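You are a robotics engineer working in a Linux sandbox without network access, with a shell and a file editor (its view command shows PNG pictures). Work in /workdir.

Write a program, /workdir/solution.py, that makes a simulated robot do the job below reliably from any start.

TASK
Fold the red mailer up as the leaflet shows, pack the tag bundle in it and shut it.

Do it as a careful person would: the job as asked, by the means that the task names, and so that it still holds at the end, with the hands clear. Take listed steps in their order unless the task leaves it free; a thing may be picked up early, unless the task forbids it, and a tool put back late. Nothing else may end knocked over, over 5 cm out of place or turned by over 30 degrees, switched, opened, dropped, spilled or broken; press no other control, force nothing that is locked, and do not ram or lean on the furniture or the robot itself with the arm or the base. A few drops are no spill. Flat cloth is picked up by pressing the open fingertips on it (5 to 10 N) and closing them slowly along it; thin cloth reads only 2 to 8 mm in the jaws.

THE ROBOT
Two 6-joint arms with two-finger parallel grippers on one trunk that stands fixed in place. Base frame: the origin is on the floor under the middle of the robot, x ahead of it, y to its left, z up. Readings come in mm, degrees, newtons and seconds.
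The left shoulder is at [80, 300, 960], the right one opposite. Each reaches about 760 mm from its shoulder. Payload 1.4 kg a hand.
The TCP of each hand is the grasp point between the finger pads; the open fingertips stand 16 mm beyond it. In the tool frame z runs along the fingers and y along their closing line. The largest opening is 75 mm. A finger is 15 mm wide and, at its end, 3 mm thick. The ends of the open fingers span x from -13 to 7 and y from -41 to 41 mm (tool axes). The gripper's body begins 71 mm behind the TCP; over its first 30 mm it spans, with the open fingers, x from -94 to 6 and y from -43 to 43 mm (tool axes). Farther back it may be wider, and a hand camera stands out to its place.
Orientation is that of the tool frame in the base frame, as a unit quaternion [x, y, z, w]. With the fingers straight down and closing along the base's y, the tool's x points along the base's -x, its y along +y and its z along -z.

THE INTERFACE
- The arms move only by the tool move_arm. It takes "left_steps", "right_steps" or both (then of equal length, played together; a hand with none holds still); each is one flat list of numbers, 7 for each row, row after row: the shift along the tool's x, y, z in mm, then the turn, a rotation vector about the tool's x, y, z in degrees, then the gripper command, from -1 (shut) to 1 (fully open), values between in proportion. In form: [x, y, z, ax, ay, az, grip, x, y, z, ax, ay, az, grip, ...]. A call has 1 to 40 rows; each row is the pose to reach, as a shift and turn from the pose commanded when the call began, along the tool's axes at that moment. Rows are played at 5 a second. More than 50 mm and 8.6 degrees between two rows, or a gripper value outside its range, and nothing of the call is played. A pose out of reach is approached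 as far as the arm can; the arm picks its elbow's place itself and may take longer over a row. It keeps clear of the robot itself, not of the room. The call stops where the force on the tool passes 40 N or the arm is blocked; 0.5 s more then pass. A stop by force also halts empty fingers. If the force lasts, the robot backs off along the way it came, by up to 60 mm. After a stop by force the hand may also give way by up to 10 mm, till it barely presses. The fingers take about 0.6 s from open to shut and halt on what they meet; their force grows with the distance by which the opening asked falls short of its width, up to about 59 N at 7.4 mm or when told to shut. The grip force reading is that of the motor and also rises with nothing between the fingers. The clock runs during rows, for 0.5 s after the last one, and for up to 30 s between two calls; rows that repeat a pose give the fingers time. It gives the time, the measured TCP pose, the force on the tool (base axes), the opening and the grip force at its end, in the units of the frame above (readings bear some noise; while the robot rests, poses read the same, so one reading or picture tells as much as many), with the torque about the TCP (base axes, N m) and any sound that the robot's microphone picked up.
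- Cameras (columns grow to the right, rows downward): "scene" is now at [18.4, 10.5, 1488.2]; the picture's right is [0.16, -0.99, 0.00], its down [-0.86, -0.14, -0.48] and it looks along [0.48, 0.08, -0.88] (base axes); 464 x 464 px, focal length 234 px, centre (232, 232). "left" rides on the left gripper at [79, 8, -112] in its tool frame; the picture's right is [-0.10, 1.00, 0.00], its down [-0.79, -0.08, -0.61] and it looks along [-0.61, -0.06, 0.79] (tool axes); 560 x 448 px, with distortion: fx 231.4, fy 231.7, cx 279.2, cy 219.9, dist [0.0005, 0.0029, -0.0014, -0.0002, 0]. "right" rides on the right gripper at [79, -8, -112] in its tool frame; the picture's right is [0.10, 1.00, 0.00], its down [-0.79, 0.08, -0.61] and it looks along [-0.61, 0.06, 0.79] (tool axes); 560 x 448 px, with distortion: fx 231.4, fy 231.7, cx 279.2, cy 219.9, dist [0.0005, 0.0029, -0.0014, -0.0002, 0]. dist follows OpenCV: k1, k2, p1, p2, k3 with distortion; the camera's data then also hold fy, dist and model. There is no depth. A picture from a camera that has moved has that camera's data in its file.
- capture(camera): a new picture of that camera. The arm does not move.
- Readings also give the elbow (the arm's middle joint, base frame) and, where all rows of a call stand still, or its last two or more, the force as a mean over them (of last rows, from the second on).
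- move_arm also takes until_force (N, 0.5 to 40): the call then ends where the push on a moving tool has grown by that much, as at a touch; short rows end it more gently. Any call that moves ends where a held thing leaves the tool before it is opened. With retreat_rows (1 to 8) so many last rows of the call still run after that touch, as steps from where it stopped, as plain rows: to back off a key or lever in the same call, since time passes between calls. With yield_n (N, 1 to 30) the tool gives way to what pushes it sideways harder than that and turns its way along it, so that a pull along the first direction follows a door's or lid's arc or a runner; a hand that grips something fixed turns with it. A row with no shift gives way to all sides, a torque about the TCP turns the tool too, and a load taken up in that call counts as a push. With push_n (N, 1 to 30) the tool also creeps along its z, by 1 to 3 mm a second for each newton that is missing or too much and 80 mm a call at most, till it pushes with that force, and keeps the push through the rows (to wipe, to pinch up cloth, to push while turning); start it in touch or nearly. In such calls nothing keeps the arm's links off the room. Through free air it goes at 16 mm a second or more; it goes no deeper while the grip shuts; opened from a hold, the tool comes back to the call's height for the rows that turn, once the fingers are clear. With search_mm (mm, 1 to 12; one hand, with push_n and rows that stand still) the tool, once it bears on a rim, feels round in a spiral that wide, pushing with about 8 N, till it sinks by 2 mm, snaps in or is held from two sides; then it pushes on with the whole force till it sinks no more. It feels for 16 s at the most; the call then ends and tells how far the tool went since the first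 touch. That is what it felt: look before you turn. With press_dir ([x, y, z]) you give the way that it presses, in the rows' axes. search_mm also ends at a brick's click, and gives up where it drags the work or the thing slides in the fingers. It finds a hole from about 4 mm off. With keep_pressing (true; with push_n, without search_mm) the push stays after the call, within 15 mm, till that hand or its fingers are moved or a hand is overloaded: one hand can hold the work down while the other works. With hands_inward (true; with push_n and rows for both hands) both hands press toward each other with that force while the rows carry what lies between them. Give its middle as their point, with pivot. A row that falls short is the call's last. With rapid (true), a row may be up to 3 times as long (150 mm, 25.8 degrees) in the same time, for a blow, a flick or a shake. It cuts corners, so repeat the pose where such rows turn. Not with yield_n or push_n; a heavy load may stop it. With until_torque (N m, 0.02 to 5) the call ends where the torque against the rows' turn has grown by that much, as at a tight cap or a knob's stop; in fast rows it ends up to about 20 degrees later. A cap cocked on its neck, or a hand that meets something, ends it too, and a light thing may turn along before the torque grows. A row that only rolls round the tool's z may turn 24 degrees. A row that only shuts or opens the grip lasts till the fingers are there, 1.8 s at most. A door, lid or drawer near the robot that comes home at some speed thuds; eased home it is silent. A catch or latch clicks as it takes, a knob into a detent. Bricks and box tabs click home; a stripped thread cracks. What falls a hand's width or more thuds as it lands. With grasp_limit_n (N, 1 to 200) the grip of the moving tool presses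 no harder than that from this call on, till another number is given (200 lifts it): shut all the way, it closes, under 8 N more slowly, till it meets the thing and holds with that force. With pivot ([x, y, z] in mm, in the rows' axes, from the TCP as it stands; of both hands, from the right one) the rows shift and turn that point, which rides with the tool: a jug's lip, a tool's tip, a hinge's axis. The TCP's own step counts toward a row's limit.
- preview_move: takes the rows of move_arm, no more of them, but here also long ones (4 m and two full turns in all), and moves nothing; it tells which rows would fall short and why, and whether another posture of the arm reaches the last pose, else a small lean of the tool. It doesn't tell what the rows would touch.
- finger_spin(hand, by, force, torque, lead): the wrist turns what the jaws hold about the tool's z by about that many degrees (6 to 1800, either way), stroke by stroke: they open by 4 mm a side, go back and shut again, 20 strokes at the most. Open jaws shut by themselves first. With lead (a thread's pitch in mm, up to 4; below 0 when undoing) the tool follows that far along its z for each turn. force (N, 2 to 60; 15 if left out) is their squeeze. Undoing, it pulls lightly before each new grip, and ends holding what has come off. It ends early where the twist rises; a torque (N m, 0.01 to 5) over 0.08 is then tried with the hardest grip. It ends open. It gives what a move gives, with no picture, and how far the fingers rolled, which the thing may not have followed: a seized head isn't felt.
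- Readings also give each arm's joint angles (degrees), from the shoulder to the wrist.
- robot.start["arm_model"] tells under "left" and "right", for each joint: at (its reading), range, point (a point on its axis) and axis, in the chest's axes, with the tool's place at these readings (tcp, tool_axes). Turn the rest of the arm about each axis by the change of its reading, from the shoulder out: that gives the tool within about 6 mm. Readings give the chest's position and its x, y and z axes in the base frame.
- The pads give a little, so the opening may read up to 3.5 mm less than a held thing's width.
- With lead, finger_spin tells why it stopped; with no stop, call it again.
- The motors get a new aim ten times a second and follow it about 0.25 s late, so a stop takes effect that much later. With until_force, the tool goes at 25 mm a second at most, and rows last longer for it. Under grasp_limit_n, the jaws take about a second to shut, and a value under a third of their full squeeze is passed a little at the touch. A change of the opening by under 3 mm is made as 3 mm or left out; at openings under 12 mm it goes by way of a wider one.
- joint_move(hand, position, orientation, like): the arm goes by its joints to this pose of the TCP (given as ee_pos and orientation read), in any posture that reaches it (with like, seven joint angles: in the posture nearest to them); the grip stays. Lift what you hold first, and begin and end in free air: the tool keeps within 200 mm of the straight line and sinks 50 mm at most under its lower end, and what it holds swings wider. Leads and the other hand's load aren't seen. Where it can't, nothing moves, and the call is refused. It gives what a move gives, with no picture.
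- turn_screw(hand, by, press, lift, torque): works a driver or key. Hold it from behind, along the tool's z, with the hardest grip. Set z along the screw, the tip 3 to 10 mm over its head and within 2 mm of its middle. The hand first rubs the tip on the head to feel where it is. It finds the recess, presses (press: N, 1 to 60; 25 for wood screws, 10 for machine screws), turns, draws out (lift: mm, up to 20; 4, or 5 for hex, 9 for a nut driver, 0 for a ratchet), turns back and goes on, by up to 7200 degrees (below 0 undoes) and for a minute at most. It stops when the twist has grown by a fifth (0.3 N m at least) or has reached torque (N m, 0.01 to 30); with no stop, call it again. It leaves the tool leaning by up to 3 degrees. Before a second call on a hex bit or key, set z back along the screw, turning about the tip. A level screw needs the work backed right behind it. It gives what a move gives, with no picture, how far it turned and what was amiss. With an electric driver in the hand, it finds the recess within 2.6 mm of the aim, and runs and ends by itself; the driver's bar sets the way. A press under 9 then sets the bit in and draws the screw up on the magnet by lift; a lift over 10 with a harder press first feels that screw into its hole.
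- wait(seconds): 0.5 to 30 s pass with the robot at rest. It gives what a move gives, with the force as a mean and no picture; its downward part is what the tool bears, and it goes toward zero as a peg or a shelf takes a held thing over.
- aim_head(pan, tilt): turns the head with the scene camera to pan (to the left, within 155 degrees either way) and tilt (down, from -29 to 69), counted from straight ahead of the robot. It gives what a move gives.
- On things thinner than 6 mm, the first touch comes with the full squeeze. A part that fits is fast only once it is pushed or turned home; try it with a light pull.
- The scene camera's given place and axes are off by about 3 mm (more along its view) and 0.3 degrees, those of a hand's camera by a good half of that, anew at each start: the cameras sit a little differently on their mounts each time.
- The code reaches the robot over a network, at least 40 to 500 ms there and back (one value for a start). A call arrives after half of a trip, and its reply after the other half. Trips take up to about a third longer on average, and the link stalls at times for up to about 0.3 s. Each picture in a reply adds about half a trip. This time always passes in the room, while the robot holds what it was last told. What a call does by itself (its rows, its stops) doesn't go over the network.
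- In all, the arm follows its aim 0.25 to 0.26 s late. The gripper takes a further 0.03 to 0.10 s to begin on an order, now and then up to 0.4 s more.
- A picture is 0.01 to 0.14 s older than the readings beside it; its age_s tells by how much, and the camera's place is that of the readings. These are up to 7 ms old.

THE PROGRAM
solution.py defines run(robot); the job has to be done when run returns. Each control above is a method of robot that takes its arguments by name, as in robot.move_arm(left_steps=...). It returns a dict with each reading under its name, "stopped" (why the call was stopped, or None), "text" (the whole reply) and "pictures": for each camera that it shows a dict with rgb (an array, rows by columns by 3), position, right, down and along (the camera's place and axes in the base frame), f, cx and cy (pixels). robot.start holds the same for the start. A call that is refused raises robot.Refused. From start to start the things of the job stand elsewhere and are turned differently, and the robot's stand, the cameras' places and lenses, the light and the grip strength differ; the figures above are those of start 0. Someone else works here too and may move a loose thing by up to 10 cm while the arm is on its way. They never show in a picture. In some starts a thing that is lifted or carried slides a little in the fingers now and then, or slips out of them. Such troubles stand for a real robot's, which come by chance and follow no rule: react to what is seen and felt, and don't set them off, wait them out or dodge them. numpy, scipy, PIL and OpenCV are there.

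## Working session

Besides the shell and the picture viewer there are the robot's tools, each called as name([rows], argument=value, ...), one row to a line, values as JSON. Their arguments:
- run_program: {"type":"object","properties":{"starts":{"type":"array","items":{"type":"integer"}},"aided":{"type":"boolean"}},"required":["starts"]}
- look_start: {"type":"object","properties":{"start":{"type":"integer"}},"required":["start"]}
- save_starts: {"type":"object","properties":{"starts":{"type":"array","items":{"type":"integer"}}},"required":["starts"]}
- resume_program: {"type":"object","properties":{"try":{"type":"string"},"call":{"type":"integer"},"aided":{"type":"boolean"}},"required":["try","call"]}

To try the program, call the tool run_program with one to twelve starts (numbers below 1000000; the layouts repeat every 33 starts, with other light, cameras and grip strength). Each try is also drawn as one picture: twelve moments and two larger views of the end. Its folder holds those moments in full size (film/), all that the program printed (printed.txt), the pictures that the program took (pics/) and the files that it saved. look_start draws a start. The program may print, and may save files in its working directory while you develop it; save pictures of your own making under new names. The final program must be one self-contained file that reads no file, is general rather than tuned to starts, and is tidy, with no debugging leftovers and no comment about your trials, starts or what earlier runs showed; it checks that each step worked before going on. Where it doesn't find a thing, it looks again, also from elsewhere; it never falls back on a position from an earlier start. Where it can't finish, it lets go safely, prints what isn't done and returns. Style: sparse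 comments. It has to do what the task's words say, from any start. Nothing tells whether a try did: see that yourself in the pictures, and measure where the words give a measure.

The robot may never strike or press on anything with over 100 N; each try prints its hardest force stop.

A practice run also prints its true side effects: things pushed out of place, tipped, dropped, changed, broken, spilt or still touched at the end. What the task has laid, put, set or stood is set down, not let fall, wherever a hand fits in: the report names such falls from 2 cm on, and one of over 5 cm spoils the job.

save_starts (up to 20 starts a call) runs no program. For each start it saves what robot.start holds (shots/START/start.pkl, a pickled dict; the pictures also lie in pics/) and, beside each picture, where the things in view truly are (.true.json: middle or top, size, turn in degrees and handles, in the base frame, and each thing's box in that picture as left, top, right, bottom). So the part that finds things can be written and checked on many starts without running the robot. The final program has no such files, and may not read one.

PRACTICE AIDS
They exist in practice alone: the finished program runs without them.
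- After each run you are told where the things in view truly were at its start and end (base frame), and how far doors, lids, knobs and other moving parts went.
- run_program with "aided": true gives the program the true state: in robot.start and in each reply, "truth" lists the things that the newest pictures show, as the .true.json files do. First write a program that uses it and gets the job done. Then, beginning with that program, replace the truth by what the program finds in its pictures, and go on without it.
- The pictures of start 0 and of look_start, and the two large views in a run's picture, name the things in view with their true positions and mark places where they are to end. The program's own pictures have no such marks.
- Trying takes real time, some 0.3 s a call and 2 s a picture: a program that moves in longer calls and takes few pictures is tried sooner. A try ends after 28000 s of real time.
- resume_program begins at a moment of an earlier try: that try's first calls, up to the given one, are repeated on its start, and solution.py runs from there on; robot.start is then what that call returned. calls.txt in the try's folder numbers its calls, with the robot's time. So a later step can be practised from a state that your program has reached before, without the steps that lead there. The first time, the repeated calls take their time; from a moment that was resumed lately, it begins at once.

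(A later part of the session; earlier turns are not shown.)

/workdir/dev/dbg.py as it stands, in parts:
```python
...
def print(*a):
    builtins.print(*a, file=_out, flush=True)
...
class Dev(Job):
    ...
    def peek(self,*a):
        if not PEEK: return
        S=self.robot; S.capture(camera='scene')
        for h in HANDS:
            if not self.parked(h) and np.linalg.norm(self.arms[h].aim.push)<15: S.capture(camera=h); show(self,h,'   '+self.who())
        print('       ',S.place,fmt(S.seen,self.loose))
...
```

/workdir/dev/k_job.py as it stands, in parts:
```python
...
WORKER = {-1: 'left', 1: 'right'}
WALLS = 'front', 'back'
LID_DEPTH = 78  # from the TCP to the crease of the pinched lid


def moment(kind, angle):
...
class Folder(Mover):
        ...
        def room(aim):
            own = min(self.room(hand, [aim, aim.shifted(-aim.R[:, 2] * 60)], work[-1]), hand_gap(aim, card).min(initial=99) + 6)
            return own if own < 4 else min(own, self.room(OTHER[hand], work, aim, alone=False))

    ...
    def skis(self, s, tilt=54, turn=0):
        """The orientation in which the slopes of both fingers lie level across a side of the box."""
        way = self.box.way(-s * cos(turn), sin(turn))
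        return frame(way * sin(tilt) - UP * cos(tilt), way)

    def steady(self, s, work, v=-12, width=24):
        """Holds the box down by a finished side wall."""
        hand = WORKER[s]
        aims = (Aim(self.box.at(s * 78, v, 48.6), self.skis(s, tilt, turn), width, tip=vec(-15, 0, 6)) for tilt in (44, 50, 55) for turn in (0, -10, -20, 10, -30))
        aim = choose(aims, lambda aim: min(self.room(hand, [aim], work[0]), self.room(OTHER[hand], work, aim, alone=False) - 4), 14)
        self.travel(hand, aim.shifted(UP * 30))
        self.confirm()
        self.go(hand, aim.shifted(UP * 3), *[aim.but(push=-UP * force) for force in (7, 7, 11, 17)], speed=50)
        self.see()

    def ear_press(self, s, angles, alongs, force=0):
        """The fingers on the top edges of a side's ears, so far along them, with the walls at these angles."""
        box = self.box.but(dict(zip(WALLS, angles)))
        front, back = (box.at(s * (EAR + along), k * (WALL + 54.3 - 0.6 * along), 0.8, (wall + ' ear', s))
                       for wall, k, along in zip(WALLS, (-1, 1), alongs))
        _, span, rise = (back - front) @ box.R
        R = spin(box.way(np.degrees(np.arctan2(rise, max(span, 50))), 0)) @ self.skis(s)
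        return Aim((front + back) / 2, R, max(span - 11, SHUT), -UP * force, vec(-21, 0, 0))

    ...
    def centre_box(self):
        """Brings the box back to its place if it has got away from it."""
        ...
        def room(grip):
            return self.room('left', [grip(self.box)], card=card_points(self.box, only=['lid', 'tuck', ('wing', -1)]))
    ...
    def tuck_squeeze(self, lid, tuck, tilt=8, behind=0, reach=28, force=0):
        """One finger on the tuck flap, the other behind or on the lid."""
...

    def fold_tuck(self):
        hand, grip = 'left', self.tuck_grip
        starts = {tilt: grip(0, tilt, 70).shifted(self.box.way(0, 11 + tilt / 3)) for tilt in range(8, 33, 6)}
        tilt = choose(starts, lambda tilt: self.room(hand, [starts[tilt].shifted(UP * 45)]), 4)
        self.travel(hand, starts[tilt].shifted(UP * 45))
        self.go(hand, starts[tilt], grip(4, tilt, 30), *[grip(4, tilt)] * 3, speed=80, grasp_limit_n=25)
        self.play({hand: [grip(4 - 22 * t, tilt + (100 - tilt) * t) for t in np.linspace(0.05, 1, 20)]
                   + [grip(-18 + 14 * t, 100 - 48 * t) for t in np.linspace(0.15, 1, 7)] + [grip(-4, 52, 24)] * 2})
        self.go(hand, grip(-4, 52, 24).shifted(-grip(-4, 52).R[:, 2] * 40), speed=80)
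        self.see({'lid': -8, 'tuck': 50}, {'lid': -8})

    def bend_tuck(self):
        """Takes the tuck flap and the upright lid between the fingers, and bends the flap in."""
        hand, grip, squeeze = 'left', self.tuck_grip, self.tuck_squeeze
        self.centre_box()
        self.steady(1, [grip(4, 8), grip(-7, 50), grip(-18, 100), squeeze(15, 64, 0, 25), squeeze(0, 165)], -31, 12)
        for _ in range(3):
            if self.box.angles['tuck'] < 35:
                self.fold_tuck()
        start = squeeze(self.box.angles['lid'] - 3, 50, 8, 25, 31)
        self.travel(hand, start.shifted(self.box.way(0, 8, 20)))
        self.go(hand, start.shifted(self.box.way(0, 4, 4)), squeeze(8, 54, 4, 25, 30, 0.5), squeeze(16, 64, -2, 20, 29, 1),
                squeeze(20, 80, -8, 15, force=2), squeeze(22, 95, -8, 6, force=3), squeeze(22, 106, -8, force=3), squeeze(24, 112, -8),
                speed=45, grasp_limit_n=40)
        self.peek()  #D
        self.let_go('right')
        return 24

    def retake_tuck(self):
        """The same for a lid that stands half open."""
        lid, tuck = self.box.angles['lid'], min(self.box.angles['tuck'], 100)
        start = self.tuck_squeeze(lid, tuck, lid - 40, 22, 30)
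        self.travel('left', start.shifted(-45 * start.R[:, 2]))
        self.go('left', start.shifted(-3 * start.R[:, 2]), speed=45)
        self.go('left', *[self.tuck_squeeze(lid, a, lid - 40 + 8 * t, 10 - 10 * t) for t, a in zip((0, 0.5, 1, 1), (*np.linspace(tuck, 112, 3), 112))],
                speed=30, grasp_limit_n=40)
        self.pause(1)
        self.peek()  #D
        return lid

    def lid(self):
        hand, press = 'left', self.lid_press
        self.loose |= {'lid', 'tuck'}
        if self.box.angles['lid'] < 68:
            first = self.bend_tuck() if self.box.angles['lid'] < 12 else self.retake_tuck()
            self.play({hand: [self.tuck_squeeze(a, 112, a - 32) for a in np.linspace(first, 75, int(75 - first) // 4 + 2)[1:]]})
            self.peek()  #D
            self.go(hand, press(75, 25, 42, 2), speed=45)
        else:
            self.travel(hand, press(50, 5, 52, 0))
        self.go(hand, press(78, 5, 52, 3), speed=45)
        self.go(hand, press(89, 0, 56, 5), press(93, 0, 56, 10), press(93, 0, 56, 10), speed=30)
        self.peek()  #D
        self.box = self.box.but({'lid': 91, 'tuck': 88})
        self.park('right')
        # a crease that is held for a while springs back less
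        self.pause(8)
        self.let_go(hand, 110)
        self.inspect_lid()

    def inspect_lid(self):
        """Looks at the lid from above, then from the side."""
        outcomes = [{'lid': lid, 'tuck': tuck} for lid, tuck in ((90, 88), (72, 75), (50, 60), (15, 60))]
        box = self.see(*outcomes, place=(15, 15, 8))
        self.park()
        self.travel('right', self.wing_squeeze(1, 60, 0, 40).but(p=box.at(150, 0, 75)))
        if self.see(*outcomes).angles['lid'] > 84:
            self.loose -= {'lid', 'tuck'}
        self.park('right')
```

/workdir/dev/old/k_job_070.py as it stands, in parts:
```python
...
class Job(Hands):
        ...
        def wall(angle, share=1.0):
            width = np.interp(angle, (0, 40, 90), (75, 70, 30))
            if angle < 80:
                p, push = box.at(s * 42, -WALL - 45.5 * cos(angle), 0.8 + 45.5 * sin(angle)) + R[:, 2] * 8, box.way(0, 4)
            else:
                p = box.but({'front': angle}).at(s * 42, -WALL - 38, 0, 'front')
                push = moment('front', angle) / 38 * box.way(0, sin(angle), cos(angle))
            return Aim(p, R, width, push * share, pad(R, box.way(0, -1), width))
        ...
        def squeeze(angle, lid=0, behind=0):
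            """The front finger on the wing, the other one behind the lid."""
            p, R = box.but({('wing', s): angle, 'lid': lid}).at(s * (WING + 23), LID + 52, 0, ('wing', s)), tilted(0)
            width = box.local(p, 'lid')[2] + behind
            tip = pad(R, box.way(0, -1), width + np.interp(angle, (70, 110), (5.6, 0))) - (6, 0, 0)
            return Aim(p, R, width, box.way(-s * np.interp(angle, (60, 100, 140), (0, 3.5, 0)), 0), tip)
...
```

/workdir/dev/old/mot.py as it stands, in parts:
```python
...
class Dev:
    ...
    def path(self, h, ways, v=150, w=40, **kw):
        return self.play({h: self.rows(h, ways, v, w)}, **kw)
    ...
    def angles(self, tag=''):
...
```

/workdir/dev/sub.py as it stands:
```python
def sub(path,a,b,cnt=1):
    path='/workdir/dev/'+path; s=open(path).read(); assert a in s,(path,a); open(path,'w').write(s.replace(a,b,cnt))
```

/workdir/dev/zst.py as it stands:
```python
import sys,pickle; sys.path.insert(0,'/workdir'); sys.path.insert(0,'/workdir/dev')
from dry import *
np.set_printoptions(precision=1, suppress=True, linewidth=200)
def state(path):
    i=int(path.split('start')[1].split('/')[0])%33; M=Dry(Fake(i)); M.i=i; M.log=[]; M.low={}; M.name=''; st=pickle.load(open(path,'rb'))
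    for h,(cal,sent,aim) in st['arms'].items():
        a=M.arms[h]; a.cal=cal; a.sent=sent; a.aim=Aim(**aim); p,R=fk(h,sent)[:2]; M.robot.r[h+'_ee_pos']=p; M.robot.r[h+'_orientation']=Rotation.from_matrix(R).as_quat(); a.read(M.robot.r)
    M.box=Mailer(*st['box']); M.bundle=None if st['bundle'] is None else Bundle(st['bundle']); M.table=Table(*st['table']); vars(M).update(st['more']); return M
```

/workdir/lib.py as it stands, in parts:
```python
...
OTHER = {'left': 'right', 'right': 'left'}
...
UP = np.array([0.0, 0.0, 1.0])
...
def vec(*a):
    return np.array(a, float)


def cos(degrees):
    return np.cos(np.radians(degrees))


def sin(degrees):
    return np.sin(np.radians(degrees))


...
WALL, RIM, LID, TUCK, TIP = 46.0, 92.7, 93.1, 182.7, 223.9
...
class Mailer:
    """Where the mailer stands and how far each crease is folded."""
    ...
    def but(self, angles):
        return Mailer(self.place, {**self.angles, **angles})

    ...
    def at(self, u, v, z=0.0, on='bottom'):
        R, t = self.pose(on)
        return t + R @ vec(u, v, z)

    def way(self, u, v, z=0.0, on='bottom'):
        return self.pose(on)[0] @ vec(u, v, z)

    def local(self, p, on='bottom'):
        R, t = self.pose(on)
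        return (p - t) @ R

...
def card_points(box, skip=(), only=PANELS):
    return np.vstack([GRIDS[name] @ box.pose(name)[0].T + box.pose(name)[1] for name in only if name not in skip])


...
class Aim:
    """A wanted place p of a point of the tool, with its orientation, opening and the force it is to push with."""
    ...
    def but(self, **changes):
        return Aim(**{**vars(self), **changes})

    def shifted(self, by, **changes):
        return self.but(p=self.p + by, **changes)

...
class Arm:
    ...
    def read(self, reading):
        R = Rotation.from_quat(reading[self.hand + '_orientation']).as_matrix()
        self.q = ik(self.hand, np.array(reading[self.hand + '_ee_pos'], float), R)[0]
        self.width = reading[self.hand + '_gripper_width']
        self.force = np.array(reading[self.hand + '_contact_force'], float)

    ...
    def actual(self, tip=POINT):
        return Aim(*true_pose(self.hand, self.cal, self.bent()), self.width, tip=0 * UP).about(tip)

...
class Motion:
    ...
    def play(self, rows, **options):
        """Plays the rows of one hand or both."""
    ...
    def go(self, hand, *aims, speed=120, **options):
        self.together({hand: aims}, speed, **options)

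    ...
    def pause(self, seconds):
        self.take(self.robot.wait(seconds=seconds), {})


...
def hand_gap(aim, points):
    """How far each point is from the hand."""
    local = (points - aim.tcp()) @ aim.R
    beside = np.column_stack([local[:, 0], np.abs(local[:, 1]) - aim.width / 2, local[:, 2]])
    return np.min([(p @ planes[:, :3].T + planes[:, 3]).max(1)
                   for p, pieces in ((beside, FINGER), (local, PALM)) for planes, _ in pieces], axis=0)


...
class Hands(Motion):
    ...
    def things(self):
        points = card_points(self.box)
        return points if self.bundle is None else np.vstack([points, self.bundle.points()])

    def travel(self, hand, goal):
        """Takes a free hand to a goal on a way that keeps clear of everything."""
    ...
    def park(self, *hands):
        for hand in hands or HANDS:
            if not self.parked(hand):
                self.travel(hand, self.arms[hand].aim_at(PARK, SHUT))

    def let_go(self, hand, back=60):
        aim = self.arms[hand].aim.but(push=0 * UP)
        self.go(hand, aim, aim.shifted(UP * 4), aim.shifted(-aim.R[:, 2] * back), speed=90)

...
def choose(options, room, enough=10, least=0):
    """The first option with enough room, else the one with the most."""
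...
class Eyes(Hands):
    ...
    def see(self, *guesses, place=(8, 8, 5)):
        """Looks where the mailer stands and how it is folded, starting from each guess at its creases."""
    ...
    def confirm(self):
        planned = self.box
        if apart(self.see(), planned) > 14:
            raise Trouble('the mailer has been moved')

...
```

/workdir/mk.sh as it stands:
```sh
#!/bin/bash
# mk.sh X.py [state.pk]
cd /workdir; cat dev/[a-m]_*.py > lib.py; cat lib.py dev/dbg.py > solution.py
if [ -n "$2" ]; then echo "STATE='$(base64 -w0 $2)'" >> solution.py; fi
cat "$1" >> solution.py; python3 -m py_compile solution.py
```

```bash
cd /workdir
python3 - <<'E'
import sys; sys.path.insert(0,'dev')
from sub import sub
sub('k_job.py',"LID_DEPTH = 78  # from the TCP to the crease of the pinched lid\n","LID_DEPTH = 78  # from the TCP to the crease of the pinched lid\nTUCKED = 126  # far enough for the tuck flap to pass inside the front wall, but it stays springy and holds the lid\n")
sub('k_job.py',"squeeze(22, 106, -8, force=3), squeeze(24, 112, -8),","squeeze(22, 108, -8, force=3), squeeze(22, 118, -8, force=3), squeeze(24, TUCKED, -8),")
sub('k_job.py',"self.tuck_squeeze(a, 112, a - 32) for a","self.tuck_squeeze(a, TUCKED, a - 32) for a")
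E
cat > dev/x3.py <<'E'
USE_TRUTH=False; ONCE=True; PEEK=True
def main(M,S):
    M.lid()
E
./mk.sh dev/x3.py runs/106_start5/state10.pk; cat dev/sub.py
```

```text
def sub(path,a,b,cnt=1):
    path='/workdir/dev/'+path; s=open(path).read(); assert a in s,(path,a); open(path,'w').write(s.replace(a,b,cnt))
```

resume_program(try="106_start5", call=369, aided=true)

```text
start 5: the program ran to its end; ended at 750 s after 38 calls; force stops 0; side effects: none; picture: runs/107_start5/film.png
truly, at the start (base frame, mm): red mailer middle [536.0, 289.0, 741.0], turned 25.0 degrees; tag bundle middle [541.0, 38.0, 751.0], turned 135.0 degrees; red mailer inside top [534.0, 292.0, 742.0], turned 25.0 degrees; red mailer left lid wing middle [396.0, 377.0, 741.0], turned to 0.0 degrees (shut 90.0, open 0.0); red mailer left back ear middle [419.0, 309.0, 741.0], turned to 0.0 degrees (shut 90.0, open 0.0); red mailer left inner wall middle [395.0, 223.0, 741.0], turned to -0.0 degrees (shut 90.0, open 0.0); red mailer left wall top middle [418.0, 234.0, 741.0], turned to -0.0 degrees (shut 90.0, open 0.0); red mailer left outer wall middle [441.0, 245.0, 741.0], turned to -0.0 degrees (shut 90.0, open 0.0); red mailer lid middle [478.0, 414.0, 741.0], turned to -0.0 degrees (shut 90.0, open 0.0); red mailer tuck flap middle [450.0, 473.0, 741.0], turned to -0.0 degrees (shut 90.0, open 0.0); red mailer back wall middle [506.0, 352.0, 741.0], turned to -0.0 degrees (shut 90.0, open 0.0); red mailer left front ear middle [476.0, 186.0, 741.0], turned to -0.0 degrees (shut 90.0, open 0.0); red mailer right lid wing middle [558.0, 453.0, 741.0], turned to 0.0 degrees (shut 90.0, open 0.0); red mailer front wall middle [565.0, 226.0, 741.0], turned to 0.0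 degrees (shut 90.0, open 0.0); red mailer right back ear middle [596.0, 391.0, 741.0], turned to 0.0 degrees (shut 90.0, open 0.0); red mailer right outer wall middle [631.0, 333.0, 741.0], turned to -0.0 degrees (shut 90.0, open 0.0)
truly, at the end (base frame, mm): red mailer inside top [421.0, 102.0, 742.0], turned -85.0 degrees; red mailer left wall top middle [410.0, 180.0, 788.0], turned to 92.1 degrees (shut 90.0, open 0.0); red mailer left outer wall middle [410.0, 182.0, 765.0], turned to 89.4 degrees (shut 90.0, open 0.0); red mailer left lid wing middle [410.0, 173.0, 769.0], turned to 91.1 degrees (shut 90.0, open 0.0)
truly, parts that move: red mailer left lid wing turns from 90 (shut) to 0 (open) degrees: 0 at the start, 0 to 158.3 on the way, 91.1 at the end; red mailer left back ear turns from 90 (shut) to 0 (open) degrees: 0 at the start, -4.5 to 98.6 on the way, 89.4 at the end; red mailer left inner wall turns from 90 (shut) to 0 (open) degrees: -0 at the start, -0 to 111.8 on the way, 87 at the end; red mailer left wall top turns from 90 (shut) to 0 (open) degrees: -0 at the start, -0 to 102.9 on the way, 92.1 at the end; red mailer left outer wall turns from 90 (shut) to 0 (open) degrees: -0 at the start, -0.3 to 90.6 on the way, 89.4 at the end; red mailer lid turns from 90 (shut) to 0 (open) degrees: -0 at the start, -45.2 to 91.2 on the way, 91.2 at the end; red mailer tuck flap turns from 90 (shut) to 0 (open) degrees: -0 at the start, -0 to 128.2 on the way, 88.2 at the end; red mailer back wall turns from 90 (shut) to 0 (open) degrees: -0 at the start, -0 to 140.6 on the way, 91.4 at the end
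```

```bash
cd /workdir; ./o
```

```text
runs/107_start5
 372 steady sr [430.  99. -88.] e[-1.3 -0.3  0.1] 0.97/445 lid=-9 tuck=1
 375 steady sr [430.  99. -88.] e[ 0.1 -0.4  0.2] 0.98/416 lid=-9 tuck=2
 382 fold_tuck slr [430.  98. -88.] e[-0.6 -1.1 -0.1] 0.92/493 lid=-6 tuck=47
386    bend_tuck l at[-14.   -9.5 108.5] err[-2.  -4.4  2.6] push[ 0.5  0.3 -3.6] F[ 3.6  6.5 -1.8] w28.5
        [429. 102. -88.] lid=26 tuck=116
390    lid l at[-10.7 -30.1  45.5] err[1.3 1.2 0.8] push[ 0.3  0.8 -0.1] F[-1.  -0.4 -1.4] w28.1
391    lid r at[123.  -13.3  82.2] err[-0.4 -2.4 -0.8] push[ 1.9 -0.1  0.4] F[0.3 0.7 1.7] w10.6
        [430. 100. -88.] lid=72 tuck=128
396    lid l at[-11.2 -14.9  46.3] err[0.8 2.6 0.9] push[  0.1  -1.2 -10.5] F[  0.3  -0.6 -10.6] w55.5
397    lid r at[123.  -13.   82.5] err[-0.4 -2.2 -0.5] push[ 1.6 -0.1  0.2] F[ 1.1 -0.3  0.5] w10.6
        [417. 102. -85.] lid=91 tuck=88
 402 inspect_lid sl [419.  98. -85.] e[ 0.3 -0.1 -0.1] 0.95/530 lid=84/91 tuck=95/88
 406 inspect_lid sr [419.  98. -86.] e[ 0.6 -0.1 -0.3] 0.92/515 lid=89 tuck=85
== end call 407 t=750 cpu=4
```

```bash
cd /workdir; sed -n '396,403p' runs/106_start5/calls.txt | cut -c1-120
python3 - <<'E'
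import sys; sys.path.insert(0,'dev')
from sub import sub
s=open('dev/k_job.py').read()
a=s.index('    def bend_tuck(self):'); b=s.index('    def inspect_lid(self):')
s=s[:a]+'''    def lid_lift(self, angle):
        """The shut fingers below the lid, so far round its crease."""
        radius = np.interp(angle, (0, 84), (80, 98))
        return Aim(self.box.at(-12, WALL - radius * sin(angle), 47 + radius * cos(angle)), self.tuck_squeeze(0, 90, 43).R)

    def reopen_lid(self):
        under = self.lid_lift(min(self.box.angles['lid'] + 35, 84))
        self.travel('left', under.shifted(self.box.way(0, -35, 10)))
        self.go('left', under, *map(self.lid_lift, range(int(self.box.angles['lid']) + 20, -18, -6)), speed=50)
        self.pause(3)
        self.let_go('left')
        self.see(*({'lid': -3, 'tuck': a} for a in (45, 20, 0)))

    def bend_tuck(self):
        """Takes the tuck flap and the upright lid between the fingers, and bends the flap in."""
        hand, grip, squeeze = 'left', self.tuck_grip, self.tuck_squeeze
        self.centre_box()
        work = [grip(4, 8), grip(-7, 50), grip(-18, 100), squeeze(15, 64, 0, 25), squeeze(0, 165)]
        self.steady(1, work + [self.lid_lift(84)] * (self.box.angles['lid'] > 12), -31, 12)
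        if self.box.angles['lid'] > 12:
            self.reopen_lid()
        for _ in range(3):
            if self.box.angles['tuck'] < 35:
                self.fold_tuck()
        start = squeeze(self.box.angles['lid'] - 3, 50, 8, 25, 31)
        self.travel(hand, start.shifted(self.box.way(0, 8, 20)))
        self.go(hand, start.shifted(self.box.way(0, 4, 4)), squeeze(8, 54, 4, 25, 30, 0.5), squeeze(16, 64, -2, 20, 29, 1),
                squeeze(20, 80, -8, 15, force=2), squeeze(22, 95, -8, 6, force=3), squeeze(22, 108, -8, force=3),
                squeeze(22, 118, -8, force=3), squeeze(24, TUCKED, -8), speed=45, grasp_limit_n=40)
        self.peek()  #D
        self.let_go('right')

    def lid(self):
        hand, press = 'left', self.lid_press
        self.loose |= {'lid', 'tuck'}
        if self.box.angles['lid'] < 68:
            self.bend_tuck()
            self.play({hand: [self.tuck_squeeze(a, TUCKED, a - 32) for a in range(27, 76, 4)]})
            self.peek()  #D
            self.go(hand, press(75, 25, 42, 2), speed=45)
        else:
            self.travel(hand, press(50, 5, 52, 0))
        self.go(hand, press(78, 5, 52, 3), speed=45)
        self.go(hand, press(89, 0, 56, 5), press(93, 0, 56, 10), press(93, 0, 56, 10), speed=30)
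        self.peek()  #D
        self.box = self.box.but({'lid': 91, 'tuck': 88})
        self.park('right')
        # a crease that is held for a while springs back less
        self.pause(8)
        self.let_go(hand, 110)
        self.inspect_lid()

'''+s[b:]
open('dev/k_job.py','w').write(s)
E
cat > dev/x3.py <<'E'
USE_TRUTH=False; ONCE=True; PEEK=True
def main(M,S):
    M.loose|={'lid','tuck'}; M.box=Mailer((448,100,-86),{**M.box.angles,'lid':54,'tuck':60}); S.n=399
    M.lid()
E
./mk.sh dev/x3.py runs/106_start5/state10.pk
```

```text
396 742.2 s move_arm
397 742.3 s capture
398 742.4 s capture
399 747.6 s move_arm
400 752.0 s move_arm
401 753.6 s move_arm
402 755.6 s move_arm
403 757.2 s wait
```

resume_program(try="106_start5", call=399, aided=true)

```text
start 5: the program ran to its end; ended at 752 s after 3 calls; force stops 0; side effects: tag mailer lid is still touched; picture: runs/108_start5/film.png
truly, at the start (base frame, mm): red mailer middle [536.0, 289.0, 741.0], turned 25.0 degrees; tag bundle middle [541.0, 38.0, 751.0], turned 135.0 degrees; red mailer inside top [534.0, 292.0, 742.0], turned 25.0 degrees; red mailer left lid wing middle [396.0, 377.0, 741.0], turned to 0.0 degrees (shut 90.0, open 0.0); red mailer left back ear middle [419.0, 309.0, 741.0], turned to 0.0 degrees (shut 90.0, open 0.0); red mailer left inner wall middle [395.0, 223.0, 741.0], turned to -0.0 degrees (shut 90.0, open 0.0); red mailer left wall top middle [418.0, 234.0, 741.0], turned to -0.0 degrees (shut 90.0, open 0.0); red mailer left outer wall middle [441.0, 245.0, 741.0], turned to -0.0 degrees (shut 90.0, open 0.0); red mailer lid middle [478.0, 414.0, 741.0], turned to -0.0 degrees (shut 90.0, open 0.0); red mailer tuck flap middle [450.0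, 473.0, 741.0], turned to -0.0 degrees (shut 90.0, open 0.0); red mailer back wall middle [506.0, 352.0, 741.0], turned to -0.0 degrees (shut 90.0, open 0.0); red mailer left front ear middle [476.0, 186.0, 741.0], turned to -0.0 degrees (shut 90.0, open 0.0); red mailer right lid wing middle [558.0, 453.0, 741.0], turned to 0.0 degrees (shut 90.0, open 0.0); red mailer front wall middle [565.0, 226.0, 741.0], turned to 0.0 degrees (shut 90.0, open 0.0); red mailer right back ear middle [596.0, 391.0, 741.0], turned to 0.0 degrees (shut 90.0, open 0.0); red mailer right outer wall middle [631.0, 333.0, 741.0], turned to -0.0 degrees (shut 90.0, open 0.0)
truly, at the end (base frame, mm): red mailer middle [444.0, 116.0, 741.0], turned -89.0 degrees; red mailer right lid wing middle [441.0, 44.0, 798.0], turned to 89.2 degrees (shut 90.0, open 0.0); red mailer right wall top middle [444.0, 38.0, 788.0], turned to 93.0 degrees (shut 90.0, open 0.0); red mailer right outer wall middle [444.0, 35.0, 765.0], turned to 89.4 degrees (shut 90.0, open 0.0); red mailer tuck flap middle [392.0, 116.0, 832.0], turned to 41.4 degrees (shut 90.0, open 0.0); red mailer lid middle [451.0, 116.0, 812.0], turned to 57.1 degrees (shut 90.0, open 0.0); red mailer front wall middle [398.0, 116.0, 764.0], turned to 90.7 degrees (shut 90.0, open 0.0); red mailer back wall middle [489.0, 117.0, 765.0], turned to 91.1 degrees (shut 90.0, open 0.0)
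truly, parts that move: red mailer left lid wing turns from 90 (shut) to 0 (open) degrees: 0 at the start, 0 to 0 on the way, 0 at the end; red mailer left back ear turns from 90 (shut) to 0 (open) degrees: 0 at the start, 0 to 0 on the way, 0 at the end; red mailer left inner wall turns from 90 (shut) to 0 (open) degrees: -0 at the start, -0 to 87 on the way, 87 at the end; red mailer left wall top turns from 90 (shut) to 0 (open) degrees: -0 at the start, -0 to -0 on the way, -0 at the end; red mailer left outer wall turns from 90 (shut) to 0 (open) degrees: -0 at the start, -0 to -0 on the way, -0 at the end; red mailer lid turns from 90 (shut) to 0 (open) degrees: -0 at the start, -8.4 to 87.5 on the way, 57.1 at the end; red mailer tuck flap turns from 90 (shut) to 0 (open) degrees: -0 at the start, -0 to 100.7 on the way, 41.4 at the end; red mailer back wall turns from 90 (shut) to 0 (open) degrees: -0 at the start, -0 to 91.7 on the way, 91.1 at the end
```

```bash
cd /workdir; ./o
```

```text
runs/108_start5
 402 steady sr [444. 114. -90.] e[-0.7  0.2 -0.1] 0.96/464 lid=57 tuck=42
Traceback (most recent call last):
  File "solution.py", line 2139, in run
    main(M,S)
    ~~~~^^^^^
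  File "solution.py", line 2147, in main
    M.lid()
    ~~~~~^^
  File "solution.py", line 1919, in lid
    self.bend_tuck()
    ~~~~~~~~~~~~~~^^
  File "solution.py", line 1901, in bend_tuck
    self.steady(1, work + [self.lid_lift(84)] * (self.box.angles['lid'] > 12), -31, 12)
    ~~~~~~~~~~~^^^^^^^^^^^^^^^^^^^^^^^^^^^^^^^^^^^^^^^^^^^^^^^^^^^^^^^^^^^^^^^^^^^^^^^^
  File "solution.py", line 1455, in steady
    self.confirm()
    ~~~~~~~~~~~~^^
  File "solution.py", line 940, in confirm
    raise Trouble('the mailer has been moved')
<run_path>.Trouble: the mailer has been moved

== end call 402 t=752 cpu=1
```

```bash
cd /workdir; ls runs/108_start5/pics runs/108_start5/film | tr '\n' ' '; cat runs/108_start5/calls.txt | tail -8
```

```text
runs/108_start5/film: 00_674s.png 01_674s.png 02_712s.png 03_712s.png 04_712s.png 05_752s.png 06_752s.png 07_752s.png 08_752s.png 09_752s.png 10_752s.png 11_752s.png  runs/108_start5/pics: 452_scene.json 452_scene.png 453_right.json 453_right.png 395 737.5 s move_arm
396 742.2 s move_arm
397 742.3 s capture
398 742.4 s capture
399 747.6 s move_arm
400 751.5 s move_arm
401 751.6 s capture
402 751.8 s capture
```

View /workdir/runs/108_start5/film.png

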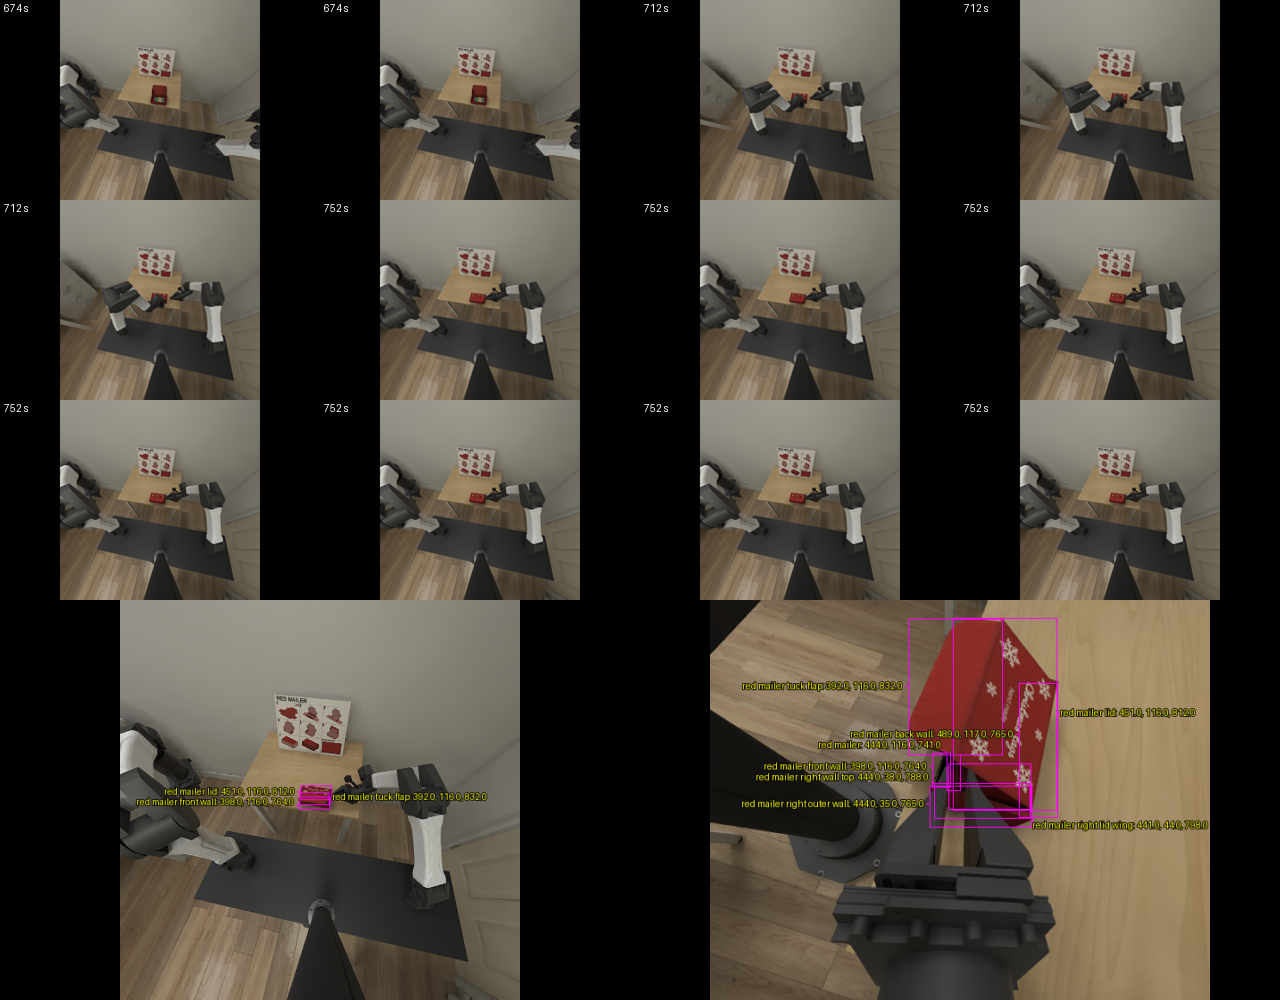

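```bash
cd /workdir; python3 - <<'E'
import sys; sys.path.insert(0,'dev')
from sub import sub
sub('k_job.py',"""alone=False) - 4), 14)
        self.travel(hand, aim.shifted(UP * 30))
""","""alone=False) - 4), 14)
        starts = aim.shifted(UP * 30), aim.shifted(self.box.way(s * 25, 0, 16))
        self.travel(hand, choose(starts, lambda start: hand_gap(start, self.things()).min(), 10, -np.inf))
""")
E
cat > /tmp/t.py <<'E'
import sys; sys.path.insert(0,'/workdir/dev'); import os; os.chdir('/workdir/dev')
from zst import *
M=state('../runs/106_start5/state10.pk')
for lid,tuck in ((-8,0),(54,42),(54,75),(30,40)):
  M.box=Mailer((448,100,-86),{**M.box.angles,'lid':lid,'tuck':tuck})
  for tilt in (44,55):
    aim=Aim(M.box.at(78,-31,48.6),M.skis(1,tilt),12,tip=vec(-15,0,6))
    up=card_points(M.box,only=['lid','tuck',('wing',1)])
    print(lid,tuck,tilt,[round(hand_gap(a,M.things()).min()) for a in (aim.shifted(UP*30),aim.shifted(M.box.way(25,0,16)))],round(hand_gap(aim,up).min()), round(hand_gap(aim.shifted(-60*aim.R[:,2]),up).min()))
E
./mk.sh dev/x3.py runs/106_start5/state10.pk; python3 /tmp/t.py
```

```text
-8 0 44 [27, 18] 22 39
-8 0 55 [30, 20] 25 41
54 42 44 [-2, 7] -2 18
54 42 55 [-2, 7] -2 25
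54 75 44 [-2, 7] -2 18
54 75 55 [-2, 7] -2 25
30 40 44 [-2, 10] 4 18
30 40 55 [-2, 9] 5 26
```

resume_program(try="106_start5", call=399, aided=true)

```text
start 5: the program ran to its end; ended at 819 s after 38 calls; force stops 0; side effects: none; picture: runs/109_start5/film.png
truly, at the start (base frame, mm): red mailer middle [536.0, 289.0, 741.0], turned 25.0 degrees; tag bundle middle [541.0, 38.0, 751.0], turned 135.0 degrees; red mailer inside top [534.0, 292.0, 742.0], turned 25.0 degrees; red mailer left lid wing middle [396.0, 377.0, 741.0], turned to 0.0 degrees (shut 90.0, open 0.0); red mailer left back ear middle [419.0, 309.0, 741.0], turned to 0.0 degrees (shut 90.0, open 0.0); red mailer left inner wall middle [395.0, 223.0, 741.0], turned to -0.0 degrees (shut 90.0, open 0.0); red mailer left wall top middle [418.0, 234.0, 741.0], turned to -0.0 degrees (shut 90.0, open 0.0); red mailer left outer wall middle [441.0, 245.0, 741.0], turned to -0.0 degrees (shut 90.0, open 0.0); red mailer lid middle [478.0, 414.0, 741.0], turned to -0.0 degrees (shut 90.0, open 0.0); red mailer tuck flap middle [450.0, 473.0, 741.0], turned to -0.0 degrees (shut 90.0, open 0.0); red mailer back wall middle [506.0, 352.0, 741.0], turned to -0.0 degrees (shut 90.0, open 0.0); red mailer left front ear middle [476.0, 186.0, 741.0], turned to -0.0 degrees (shut 90.0, open 0.0); red mailer right lid wing middle [558.0, 453.0, 741.0], turned to 0.0 degrees (shut 90.0, open 0.0); red mailer front wall middle [565.0, 226.0, 741.0], turned to 0.0 degrees (shut 90.0, open 0.0); red mailer right back ear middle [596.0, 391.0, 741.0], turned to 0.0 degrees (shut 90.0, open 0.0); red mailer right outer wall middle [631.0, 333.0, 741.0], turned to -0.0 degrees (shut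 90.0, open 0.0)
truly, at the end (base frame, mm): red mailer middle [464.0, 110.0, 741.0], turned -92.0 degrees; tag bundle middle [464.0, 106.0, 753.0], turned 88.0 degrees; red mailer left lid wing middle [464.0, 182.0, 801.0], turned to 91.1 degrees (shut 90.0, open 0.0); red mailer left wall top middle [467.0, 189.0, 788.0], turned to 92.1 degrees (shut 90.0, open 0.0); red mailer left outer wall middle [467.0, 191.0, 765.0], turned to 89.4 degrees (shut 90.0, open 0.0); red mailer left inner wall middle [467.0, 186.0, 765.0], turned to 87.1 degrees (shut 90.0, open 0.0)
truly, parts that move: red mailer left lid wing turns from 90 (shut) to 0 (open) degrees: 0 at the start, 0 to 91.1 on the way, 91.1 at the end; red mailer left back ear turns from 90 (shut) to 0 (open) degrees: 0 at the start, 0 to 89.4 on the way, 89.4 at the end; red mailer left inner wall turns from 90 (shut) to 0 (open) degrees: -0 at the start, -0 to 87.1 on the way, 87.1 at the end; red mailer left wall top turns from 90 (shut) to 0 (open) degrees: -0 at the start, -0 to 92.1 on the way, 92.1 at the end; red mailer left outer wall turns from 90 (shut) to 0 (open) degrees: -0 at the start, -0 to 89.4 on the way, 89.4 at the end; red mailer lid turns from 90 (shut) to 0 (open) degrees: -0 at the start, -16.6 to 87.5 on the way, 53.9 at the end; red mailer tuck flap turns from 90 (shut) to 0 (open) degrees: -0 at the start, -0 to 106.2 on the way, 47 at the end; red mailer back wall turns from 90 (shut) to 0 (open) degrees: -0 at the start, -0 to 91.7 on the way, 91.1 at the end
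```

```bash
cd /workdir; ./o
```

```text
runs/109_start5
 402 steady sr [446. 100. -86.] e[-0.4  0.2  0. ] 0.95/462 lid=54 tuck=41
 405 steady sr [447. 109. -88.] e[ 0.8 -0.6  0. ] 0.86/391 lid=61/52 tuck=9/41 Rw=89/99
 412 reopen_lid slr [445. 109. -88.] e[-1.  -0.7 -0. ] 0.95/606 lid=-5 tuck=45
416    bend_tuck l at[-13.8 -12.5 109.5] err[-1.8 -7.3  3.6] push[ 0.6  1.5 -3.4] F[ 1.8  7.8 -0.5] w29.6
        [445. 112. -88.] lid=32 tuck=106
420    lid l at[-11.6 -32.7  46. ] err[ 0.4 -1.4  1.3] push[  1.1  10.5 -11.7] F[ 1.3  1.7 -2.8] w27.0
421    lid r at[135.9 -14.4  80.3] err[-0.1  1.3 -2.7] push[ 1.9 -0.6  1.6] F[-0.   1.8  0.7] w12.9
        [465. 110. -92.] lid=79 tuck=75
426    lid l at[-12.6 -15.3  49.7] err[-0.6  2.3  4.4] push[  0.7   0.1 -17.9] F[  1.6   2.9 -17.4] w55.1
427    lid r at[135.6 -14.2  80.6] err[-0.5  1.5 -2.4] push[ 2.  -0.4  1.8] F[-1.1  0.8 -0.2] w12.9
        [465. 110. -92.] lid=87 tuck=36
 432 inspect_lid sl [466. 107. -92.] e[ 0.5 -0.4  0.2] 0.98/449 lid=54 tuck=47
 436 inspect_lid sr [466. 107. -92.] e[0.2 0.1 0. ] 0.92/516 lid=54 tuck=59/47
== end call 437 t=819 cpu=3
```

```bash
cd /workdir; cat dev/e_room.py | head -50; cat > /tmp/t.py <<'E'
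import sys; sys.path.insert(0,'/workdir/dev'); import os; os.chdir('/workdir/dev')
from zst import *
M=state('../runs/106_start5/state10.pk')
M.box=Mailer((448,100,-86),{**M.box.angles,'lid':54,'tuck':42})
for v,w in ((-31,12),(-34,0),(-38,0)):
  for tilt,turn in ((44,0),(55,0),(50,-20),(50,15),(50,30)):
    aim=Aim(M.box.at(78,v,48.6),M.skis(1,tilt,turn),w,tip=vec(-15,0,6))
    up=card_points(M.box,only=['lid','tuck',('wing',1)]); g=hand_gap(aim,up)
    print(v,w,tilt,turn,round(g.min()),M.box.local(up[g.argmin()]).round(), round(hand_gap(aim.shifted(M.box.way(25,0,16)),up).min()))
E
python3 /tmp/t.py
```

```text
# ---------------------------------------------------------------- room for the hands

def block(*corners):
    hull = ConvexHull(np.array(corners, float))
    return np.unique(hull.equations.round(5), axis=0), hull.points


def slab(*levels):
    """A convex piece from its cuts across the tool: (z, x from, x to, y from, y to) each."""
    return block(*[(x, y, z) for z, x0, x1, y0, y1 in levels for x in (x0, x1) for y in (y0, y1)])


FINGER = [slab((16, -5, 7, 0, 2.8), (-13, -33, 7, 0, 9)), slab((-13, -33, 7, 0, 9), (-52, -72, 7, 0, 25), (-68, -80, 7, 0, 25))]
PALM = [slab((-64, -94, 7, -43, 43), (-101, -94, 7, -43, 43)), slab((-101, -78, -10, -34, 34), (-170, -78, -10, -34, 34)),
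        slab((-100, -10, 100, -20, 20), (-138, -10, 100, -20, 20))]
# balls round the links: link, place, radius
BALLS = np.array([(0, 0, 0, -150, 43), (0, 12, 0, -80, 36), (0, 16, 0, -17, 36), (1, -5, 0, -60, 49), (1, -67, 0, 0, 36),
                  (1, 0, 0, -6, 36), (2, -44, 0, -150, 33), (2, -55, 22, -72, 41), (2, -55, -22, -72, 41),
                  (2, -20, 0, -35, 30), (2, 88, 0, -120, 14)], float)


def skin(pieces, step=14):
    """Points along the edges of convex pieces."""
    points = [a + (b - a) * t for _, corners in pieces for i, a in enumerate(corners) for j, b in enumerate(corners[:i])
              if i ^ j in (1, 2) or i - j == 4 for t in np.linspace(0, 1, int(np.linalg.norm(b - a) / step) + 2)]
    return np.unique(np.round(points, 2), axis=0)


FINGER_SKIN, PALM_SKIN = skin(FINGER), skin(PALM, 20)


def hand_points(aim):
    finger = FINGER_SKIN + (0, aim.width / 2, 0)
    return np.vstack([finger, finger * (1, -1, 1), PALM_SKIN]) @ aim.R.T + aim.tcp()


def hand_gap(aim, points):
    """How far each point is from the hand."""
    local = (points - aim.tcp()) @ aim.R
    beside = np.column_stack([local[:, 0], np.abs(local[:, 1]) - aim.width / 2, local[:, 2]])
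    return np.min([(p @ planes[:, :3].T + planes[:, 3]).max(1)
                   for p, pieces in ((beside, FINGER), (local, PALM)) for planes, _ in pieces], axis=0)


def arm_balls(hand, q):
    p, R, axes, points = fk(hand, q)
    links = [(frame(points[k] - points[k - 1], cross(axes[1], points[k] - points[k - 1])), points[k]) for k in (3, 4)]
    links.append((R, p))
-31 12 44 0 -2 [ 73. -22.  54.] 7
-31 12 55 0 -2 [ 73. -22.  54.] 7
-31 12 50 -20 -2 [ 73. -25.  70.] 6
-31 12 50 15 -1 [ 73. -22.  54.] 7
-31 12 50 30 0 [ 73. -16.  63.] 6
-34 0 44 0 -3 [ 73. -31.  61.] 8
-34 0 55 0 -3 [ 73. -31.  68.] 7
-34 0 50 -20 -3 [ 73. -31.  68.] 12
-34 0 50 15 -2 [ 73. -34.  58.] 8
-34 0 50 30 -3 [ 73. -34.  58.] 8
-38 0 44 0 -2 [ 73. -34.  58.] 8
-38 0 55 0 -2 [ 73. -34.  58.] 8
-38 0 50 -20 -1 [ 73. -34.  58.] 15
-38 0 50 15 -2 [ 73. -34.  58.] 9
-38 0 50 30 -2 [ 73. -31.  68.] 8
```

```bash
cd /workdir; python3 - <<'E'
import sys; sys.path.insert(0,'dev')
from sub import sub
s=open('dev/k_job.py').read()
a=s.index('    def steady('); b=s.index('    def ear_press(')
s=s[:a]+'''    def steady(self, s, work, spot=(78, -12), width=24, turns=(0, -10, -20, 10, -30)):
        """Holds the box down by the top of a finished wall."""
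        hand, p = WORKER[s], self.box.at(s * spot[0], spot[1], 48.6)
        aims = (Aim(p, self.skis(s, tilt, turn), width, tip=vec(-15, 0, 6)) for tilt in (44, 50, 55) for turn in turns)
        aim = choose(aims, lambda aim: min(self.room(hand, [aim], work[0]), self.room(OTHER[hand], work, aim, alone=False) - 4), 14)
        starts = aim.shifted(UP * 30), aim.shifted(UP * 5 - 28 * aim.R[:, 2])
        self.travel(hand, choose(starts, lambda start: hand_gap(start, self.things()).min(), 10, -np.inf))
        self.confirm()
        self.go(hand, aim.shifted(UP * 3), *[aim.but(push=-UP * force) for force in (7, 7, 11, 17)], speed=50)
        self.see()

'''+s[b:]
a=s.index('    def fold_tuck('); b=s.index('    def inspect_lid(self):')
s=s[:a]+'''    def fold_tuck(self):
        hand, grip = 'left', self.tuck_grip
        starts = {tilt: grip(0, tilt, 70).shifted(self.box.way(0, 11 + tilt / 3)) for tilt in range(8, 33, 6)}
        tilt = choose(starts, lambda tilt: self.room(hand, [starts[tilt].shifted(UP * 45)]), 4)
        self.travel(hand, starts[tilt].shifted(UP * 45))
        self.go(hand, starts[tilt], grip(4, tilt, 30), *[grip(4, tilt)] * 3, speed=80, grasp_limit_n=25)
        self.play({hand: [grip(4 - 30 * t, tilt + (108 - tilt) * t) for t in np.linspace(0.05, 1, 22)]})
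        self.pause(6)
        self.play({hand: [grip(-26 + 28 * t, 108 - 47 * t) for t in np.linspace(0.12, 1, 8)] + [grip(2, 61, 24)] * 2})
        self.go(hand, grip(2, 61, 24).shifted(-grip(2, 61).R[:, 2] * 40), speed=80)
        self.see({'lid': -4, 'tuck': 60}, {'lid': -8})

    def lid_lift(self, angle):
        """The shut fingers below the lid, so far round its crease."""
        radius = np.interp(angle, (0, 84), (80, 98))
        return Aim(self.box.at(-35, WALL - radius * sin(angle), 47 + radius * cos(angle)), self.tuck_squeeze(0, 90, 43).R)

    def reopen_lid(self):
        sweep = [self.lid_lift(a) for a in np.arange(min(self.box.angles['lid'] + 35, 84), -18, -7)]
        self.steady(1, sweep[::2], (56, -WALL), 6, (40, 30, 50))
        self.travel('left', sweep[0].shifted(self.box.way(0, -35, 10)))
        self.go('left', *sweep, speed=50)
        self.pause(3)
        self.let_go('left')
        self.see(*({'lid': -3, 'tuck': a} for a in (45, 20, 0)))
        self.let_go('right')
        self.park()

    def bend_tuck(self):
        """Takes the tuck flap and the upright lid between the fingers, and bends the flap in."""
        hand, grip, squeeze = 'left', self.tuck_grip, self.tuck_squeeze
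        self.steady(1, [grip(4, 8), grip(-11, 58), grip(-26, 108), squeeze(15, 64, 0, 25), squeeze(0, 165)], (78, -31), 12)
        self.fold_tuck()
        if self.box.angles['tuck'] < 35:
            self.fold_tuck()
        start = squeeze(self.box.angles['lid'] - 3, 58, 8, 25, 31)
        self.travel(hand, start.shifted(self.box.way(0, 8, 20)))
        self.go(hand, start.shifted(self.box.way(0, 4, 4)), squeeze(8, 60, 4, 25, 30, 0.5), squeeze(16, 68, -2, 20, 29, 1),
                squeeze(20, 80, -8, 15, force=2), squeeze(22, 95, -8, 6, force=3), squeeze(22, 108, -8, force=3),
                squeeze(24, TUCKED, -8, force=3), speed=45, grasp_limit_n=40)
        self.peek()  #D
        self.let_go('right')

    def swing_lid(self):
        """Lowers the lid with the tuck flap kept bent, pressing harder where the flap holds the finger off."""
        arm, hinge, force = self.arms['left'], self.box.at(-12, WALL, 47), 3
        for angles in ((24, 24), (28, 32, 36), (40, 44, 48), (52, 55), (59, 63, 67, 71, 75)):
            short = np.linalg.norm(arm.actual(arm.aim.tip).p - hinge) - np.linalg.norm(arm.aim.p - hinge)
            force = np.clip(force + 0.7 * short, 0, 12)
            print('    short', round(short, 1), 'force', round(force, 1))  #D
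            self.play({'left': [self.tuck_squeeze(a, TUCKED, a - 32, force=force) for a in angles]})
            self.peek()  #D

    def lid(self):
        hand, press = 'left', self.lid_press
        self.loose |= {'lid', 'tuck'}
        if self.box.angles['lid'] < 68:
            self.centre_box()
            if self.box.angles['lid'] > 12:
                self.reopen_lid()
            self.bend_tuck()
            self.swing_lid()
            self.go(hand, press(75, 25, 42, 2), speed=45)
        else:
            self.travel(hand, press(50, 5, 52, 0))
        self.go(hand, press(78, 5, 52, 3), speed=45)
        self.go(hand, press(89, 0, 56, 5), press(93, 0, 56, 10), press(93, 0, 56, 10), speed=30)
        self.peek()  #D
        self.box = self.box.but({'lid': 91, 'tuck': 88})
        self.park('right')
        # a crease that is held for a while springs back less
        self.pause(8)
        self.let_go(hand, 110)
        self.inspect_lid()

'''+s[b:]
s=s.replace('TUCKED = 126','TUCKED = 122')
open('dev/k_job.py','w').write(s)
E
./mk.sh dev/x3.py runs/106_start5/state10.pk; cat dev/zst.py
```

```text
import sys,pickle; sys.path.insert(0,'/workdir'); sys.path.insert(0,'/workdir/dev')
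from dry import *
np.set_printoptions(precision=1, suppress=True, linewidth=200)
def state(path):
    i=int(path.split('start')[1].split('/')[0])%33; M=Dry(Fake(i)); M.i=i; M.log=[]; M.low={}; M.name=''; st=pickle.load(open(path,'rb'))
    for h,(cal,sent,aim) in st['arms'].items():
        a=M.arms[h]; a.cal=cal; a.sent=sent; a.aim=Aim(**aim); p,R=fk(h,sent)[:2]; M.robot.r[h+'_ee_pos']=p; M.robot.r[h+'_orientation']=Rotation.from_matrix(R).as_quat(); a.read(M.robot.r)
    M.box=Mailer(*st['box']); M.bundle=None if st['bundle'] is None else Bundle(st['bundle']); M.table=Table(*st['table']); vars(M).update(st['more']); return M
```

resume_program(try="106_start5", call=399, aided=true)

```text
start 5: the program ran to its end; ended at 748 s after 0 calls; force stops 0; side effects: none; picture: runs/110_start5/film.png
truly, at the start (base frame, mm): red mailer middle [536.0, 289.0, 741.0], turned 25.0 degrees; tag bundle middle [541.0, 38.0, 751.0], turned 135.0 degrees; red mailer inside top [534.0, 292.0, 742.0], turned 25.0 degrees; red mailer left lid wing middle [396.0, 377.0, 741.0], turned to 0.0 degrees (shut 90.0, open 0.0); red mailer left back ear middle [419.0, 309.0, 741.0], turned to 0.0 degrees (shut 90.0, open 0.0); red mailer left inner wall middle [395.0, 223.0, 741.0], turned to -0.0 degrees (shut 90.0, open 0.0); red mailer left wall top middle [418.0, 234.0, 741.0], turned to -0.0 degrees (shut 90.0, open 0.0); red mailer left outer wall middle [441.0, 245.0, 741.0], turned to -0.0 degrees (shut 90.0, open 0.0); red mailer lid middle [478.0, 414.0, 741.0], turned to -0.0 degrees (shut 90.0, open 0.0); red mailer tuck flap middle [450.0, 473.0, 741.0], turned to -0.0 degrees (shut 90.0, open 0.0); red mailer back wall middle [506.0, 352.0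, 741.0], turned to -0.0 degrees (shut 90.0, open 0.0); red mailer left front ear middle [476.0, 186.0, 741.0], turned to -0.0 degrees (shut 90.0, open 0.0); red mailer right lid wing middle [558.0, 453.0, 741.0], turned to 0.0 degrees (shut 90.0, open 0.0); red mailer front wall middle [565.0, 226.0, 741.0], turned to 0.0 degrees (shut 90.0, open 0.0); red mailer right back ear middle [596.0, 391.0, 741.0], turned to 0.0 degrees (shut 90.0, open 0.0); red mailer right outer wall middle [631.0, 333.0, 741.0], turned to -0.0 degrees (shut 90.0, open 0.0)
truly, at the end (base frame, mm): 
truly, parts that move: red mailer left lid wing turns from 90 (shut) to 0 (open) degrees: 0 at the start, 0 to 0 on the way, 0 at the end; red mailer left back ear turns from 90 (shut) to 0 (open) degrees: 0 at the start, 0 to 0 on the way, 0 at the end; red mailer left inner wall turns from 90 (shut) to 0 (open) degrees: -0 at the start, -0 to -0 on the way, -0 at the end; red mailer left wall top turns from 90 (shut) to 0 (open) degrees: -0 at the start, -0 to -0 on the way, -0 at the end; red mailer left outer wall turns from 90 (shut) to 0 (open) degrees: -0 at the start, -0 to -0 on the way, -0 at the end; red mailer lid turns from 90 (shut) to 0 (open) degrees: -0 at the start, -0 to -0 on the way, -0 at the end; red mailer tuck flap turns from 90 (shut) to 0 (open) degrees: -0 at the start, -0 to -0 on the way, -0 at the end; red mailer back wall turns from 90 (shut) to 0 (open) degrees: -0 at the start, -0 to -0 on the way, -0 at the end
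```

```bash
cd /workdir; ./o | grep -v ' r at'
```

```text
runs/110_start5
Traceback (most recent call last):
  File "solution.py", line 2152, in run
    main(M,S)
    ~~~~^^^^^
  File "solution.py", line 2160, in main
    M.lid()
    ~~~~~^^
  File "solution.py", line 1932, in lid
    self.reopen_lid()
    ~~~~~~~~~~~~~~~^^
  File "solution.py", line 1892, in reopen_lid
    self.steady(1, sweep[::2], (56, -WALL), 6, (40, 30, 50))
    ~~~~~~~~~~~^^^^^^^^^^^^^^^^^^^^^^^^^^^^^^^^^^^^^^^^^^^^^
  File "solution.py", line 1453, in steady
    aim = choose(aims, lambda aim: min(self.room(hand, [aim], work[0]), self.room(OTHER[hand], work, aim, alone=False) - 4), 14)
  File "solution.py", line 875, in choose
    raise Trouble('no room for the hands')
<run_path>.Trouble: no room for the hands

== end call 399 t=748 cpu=0
```

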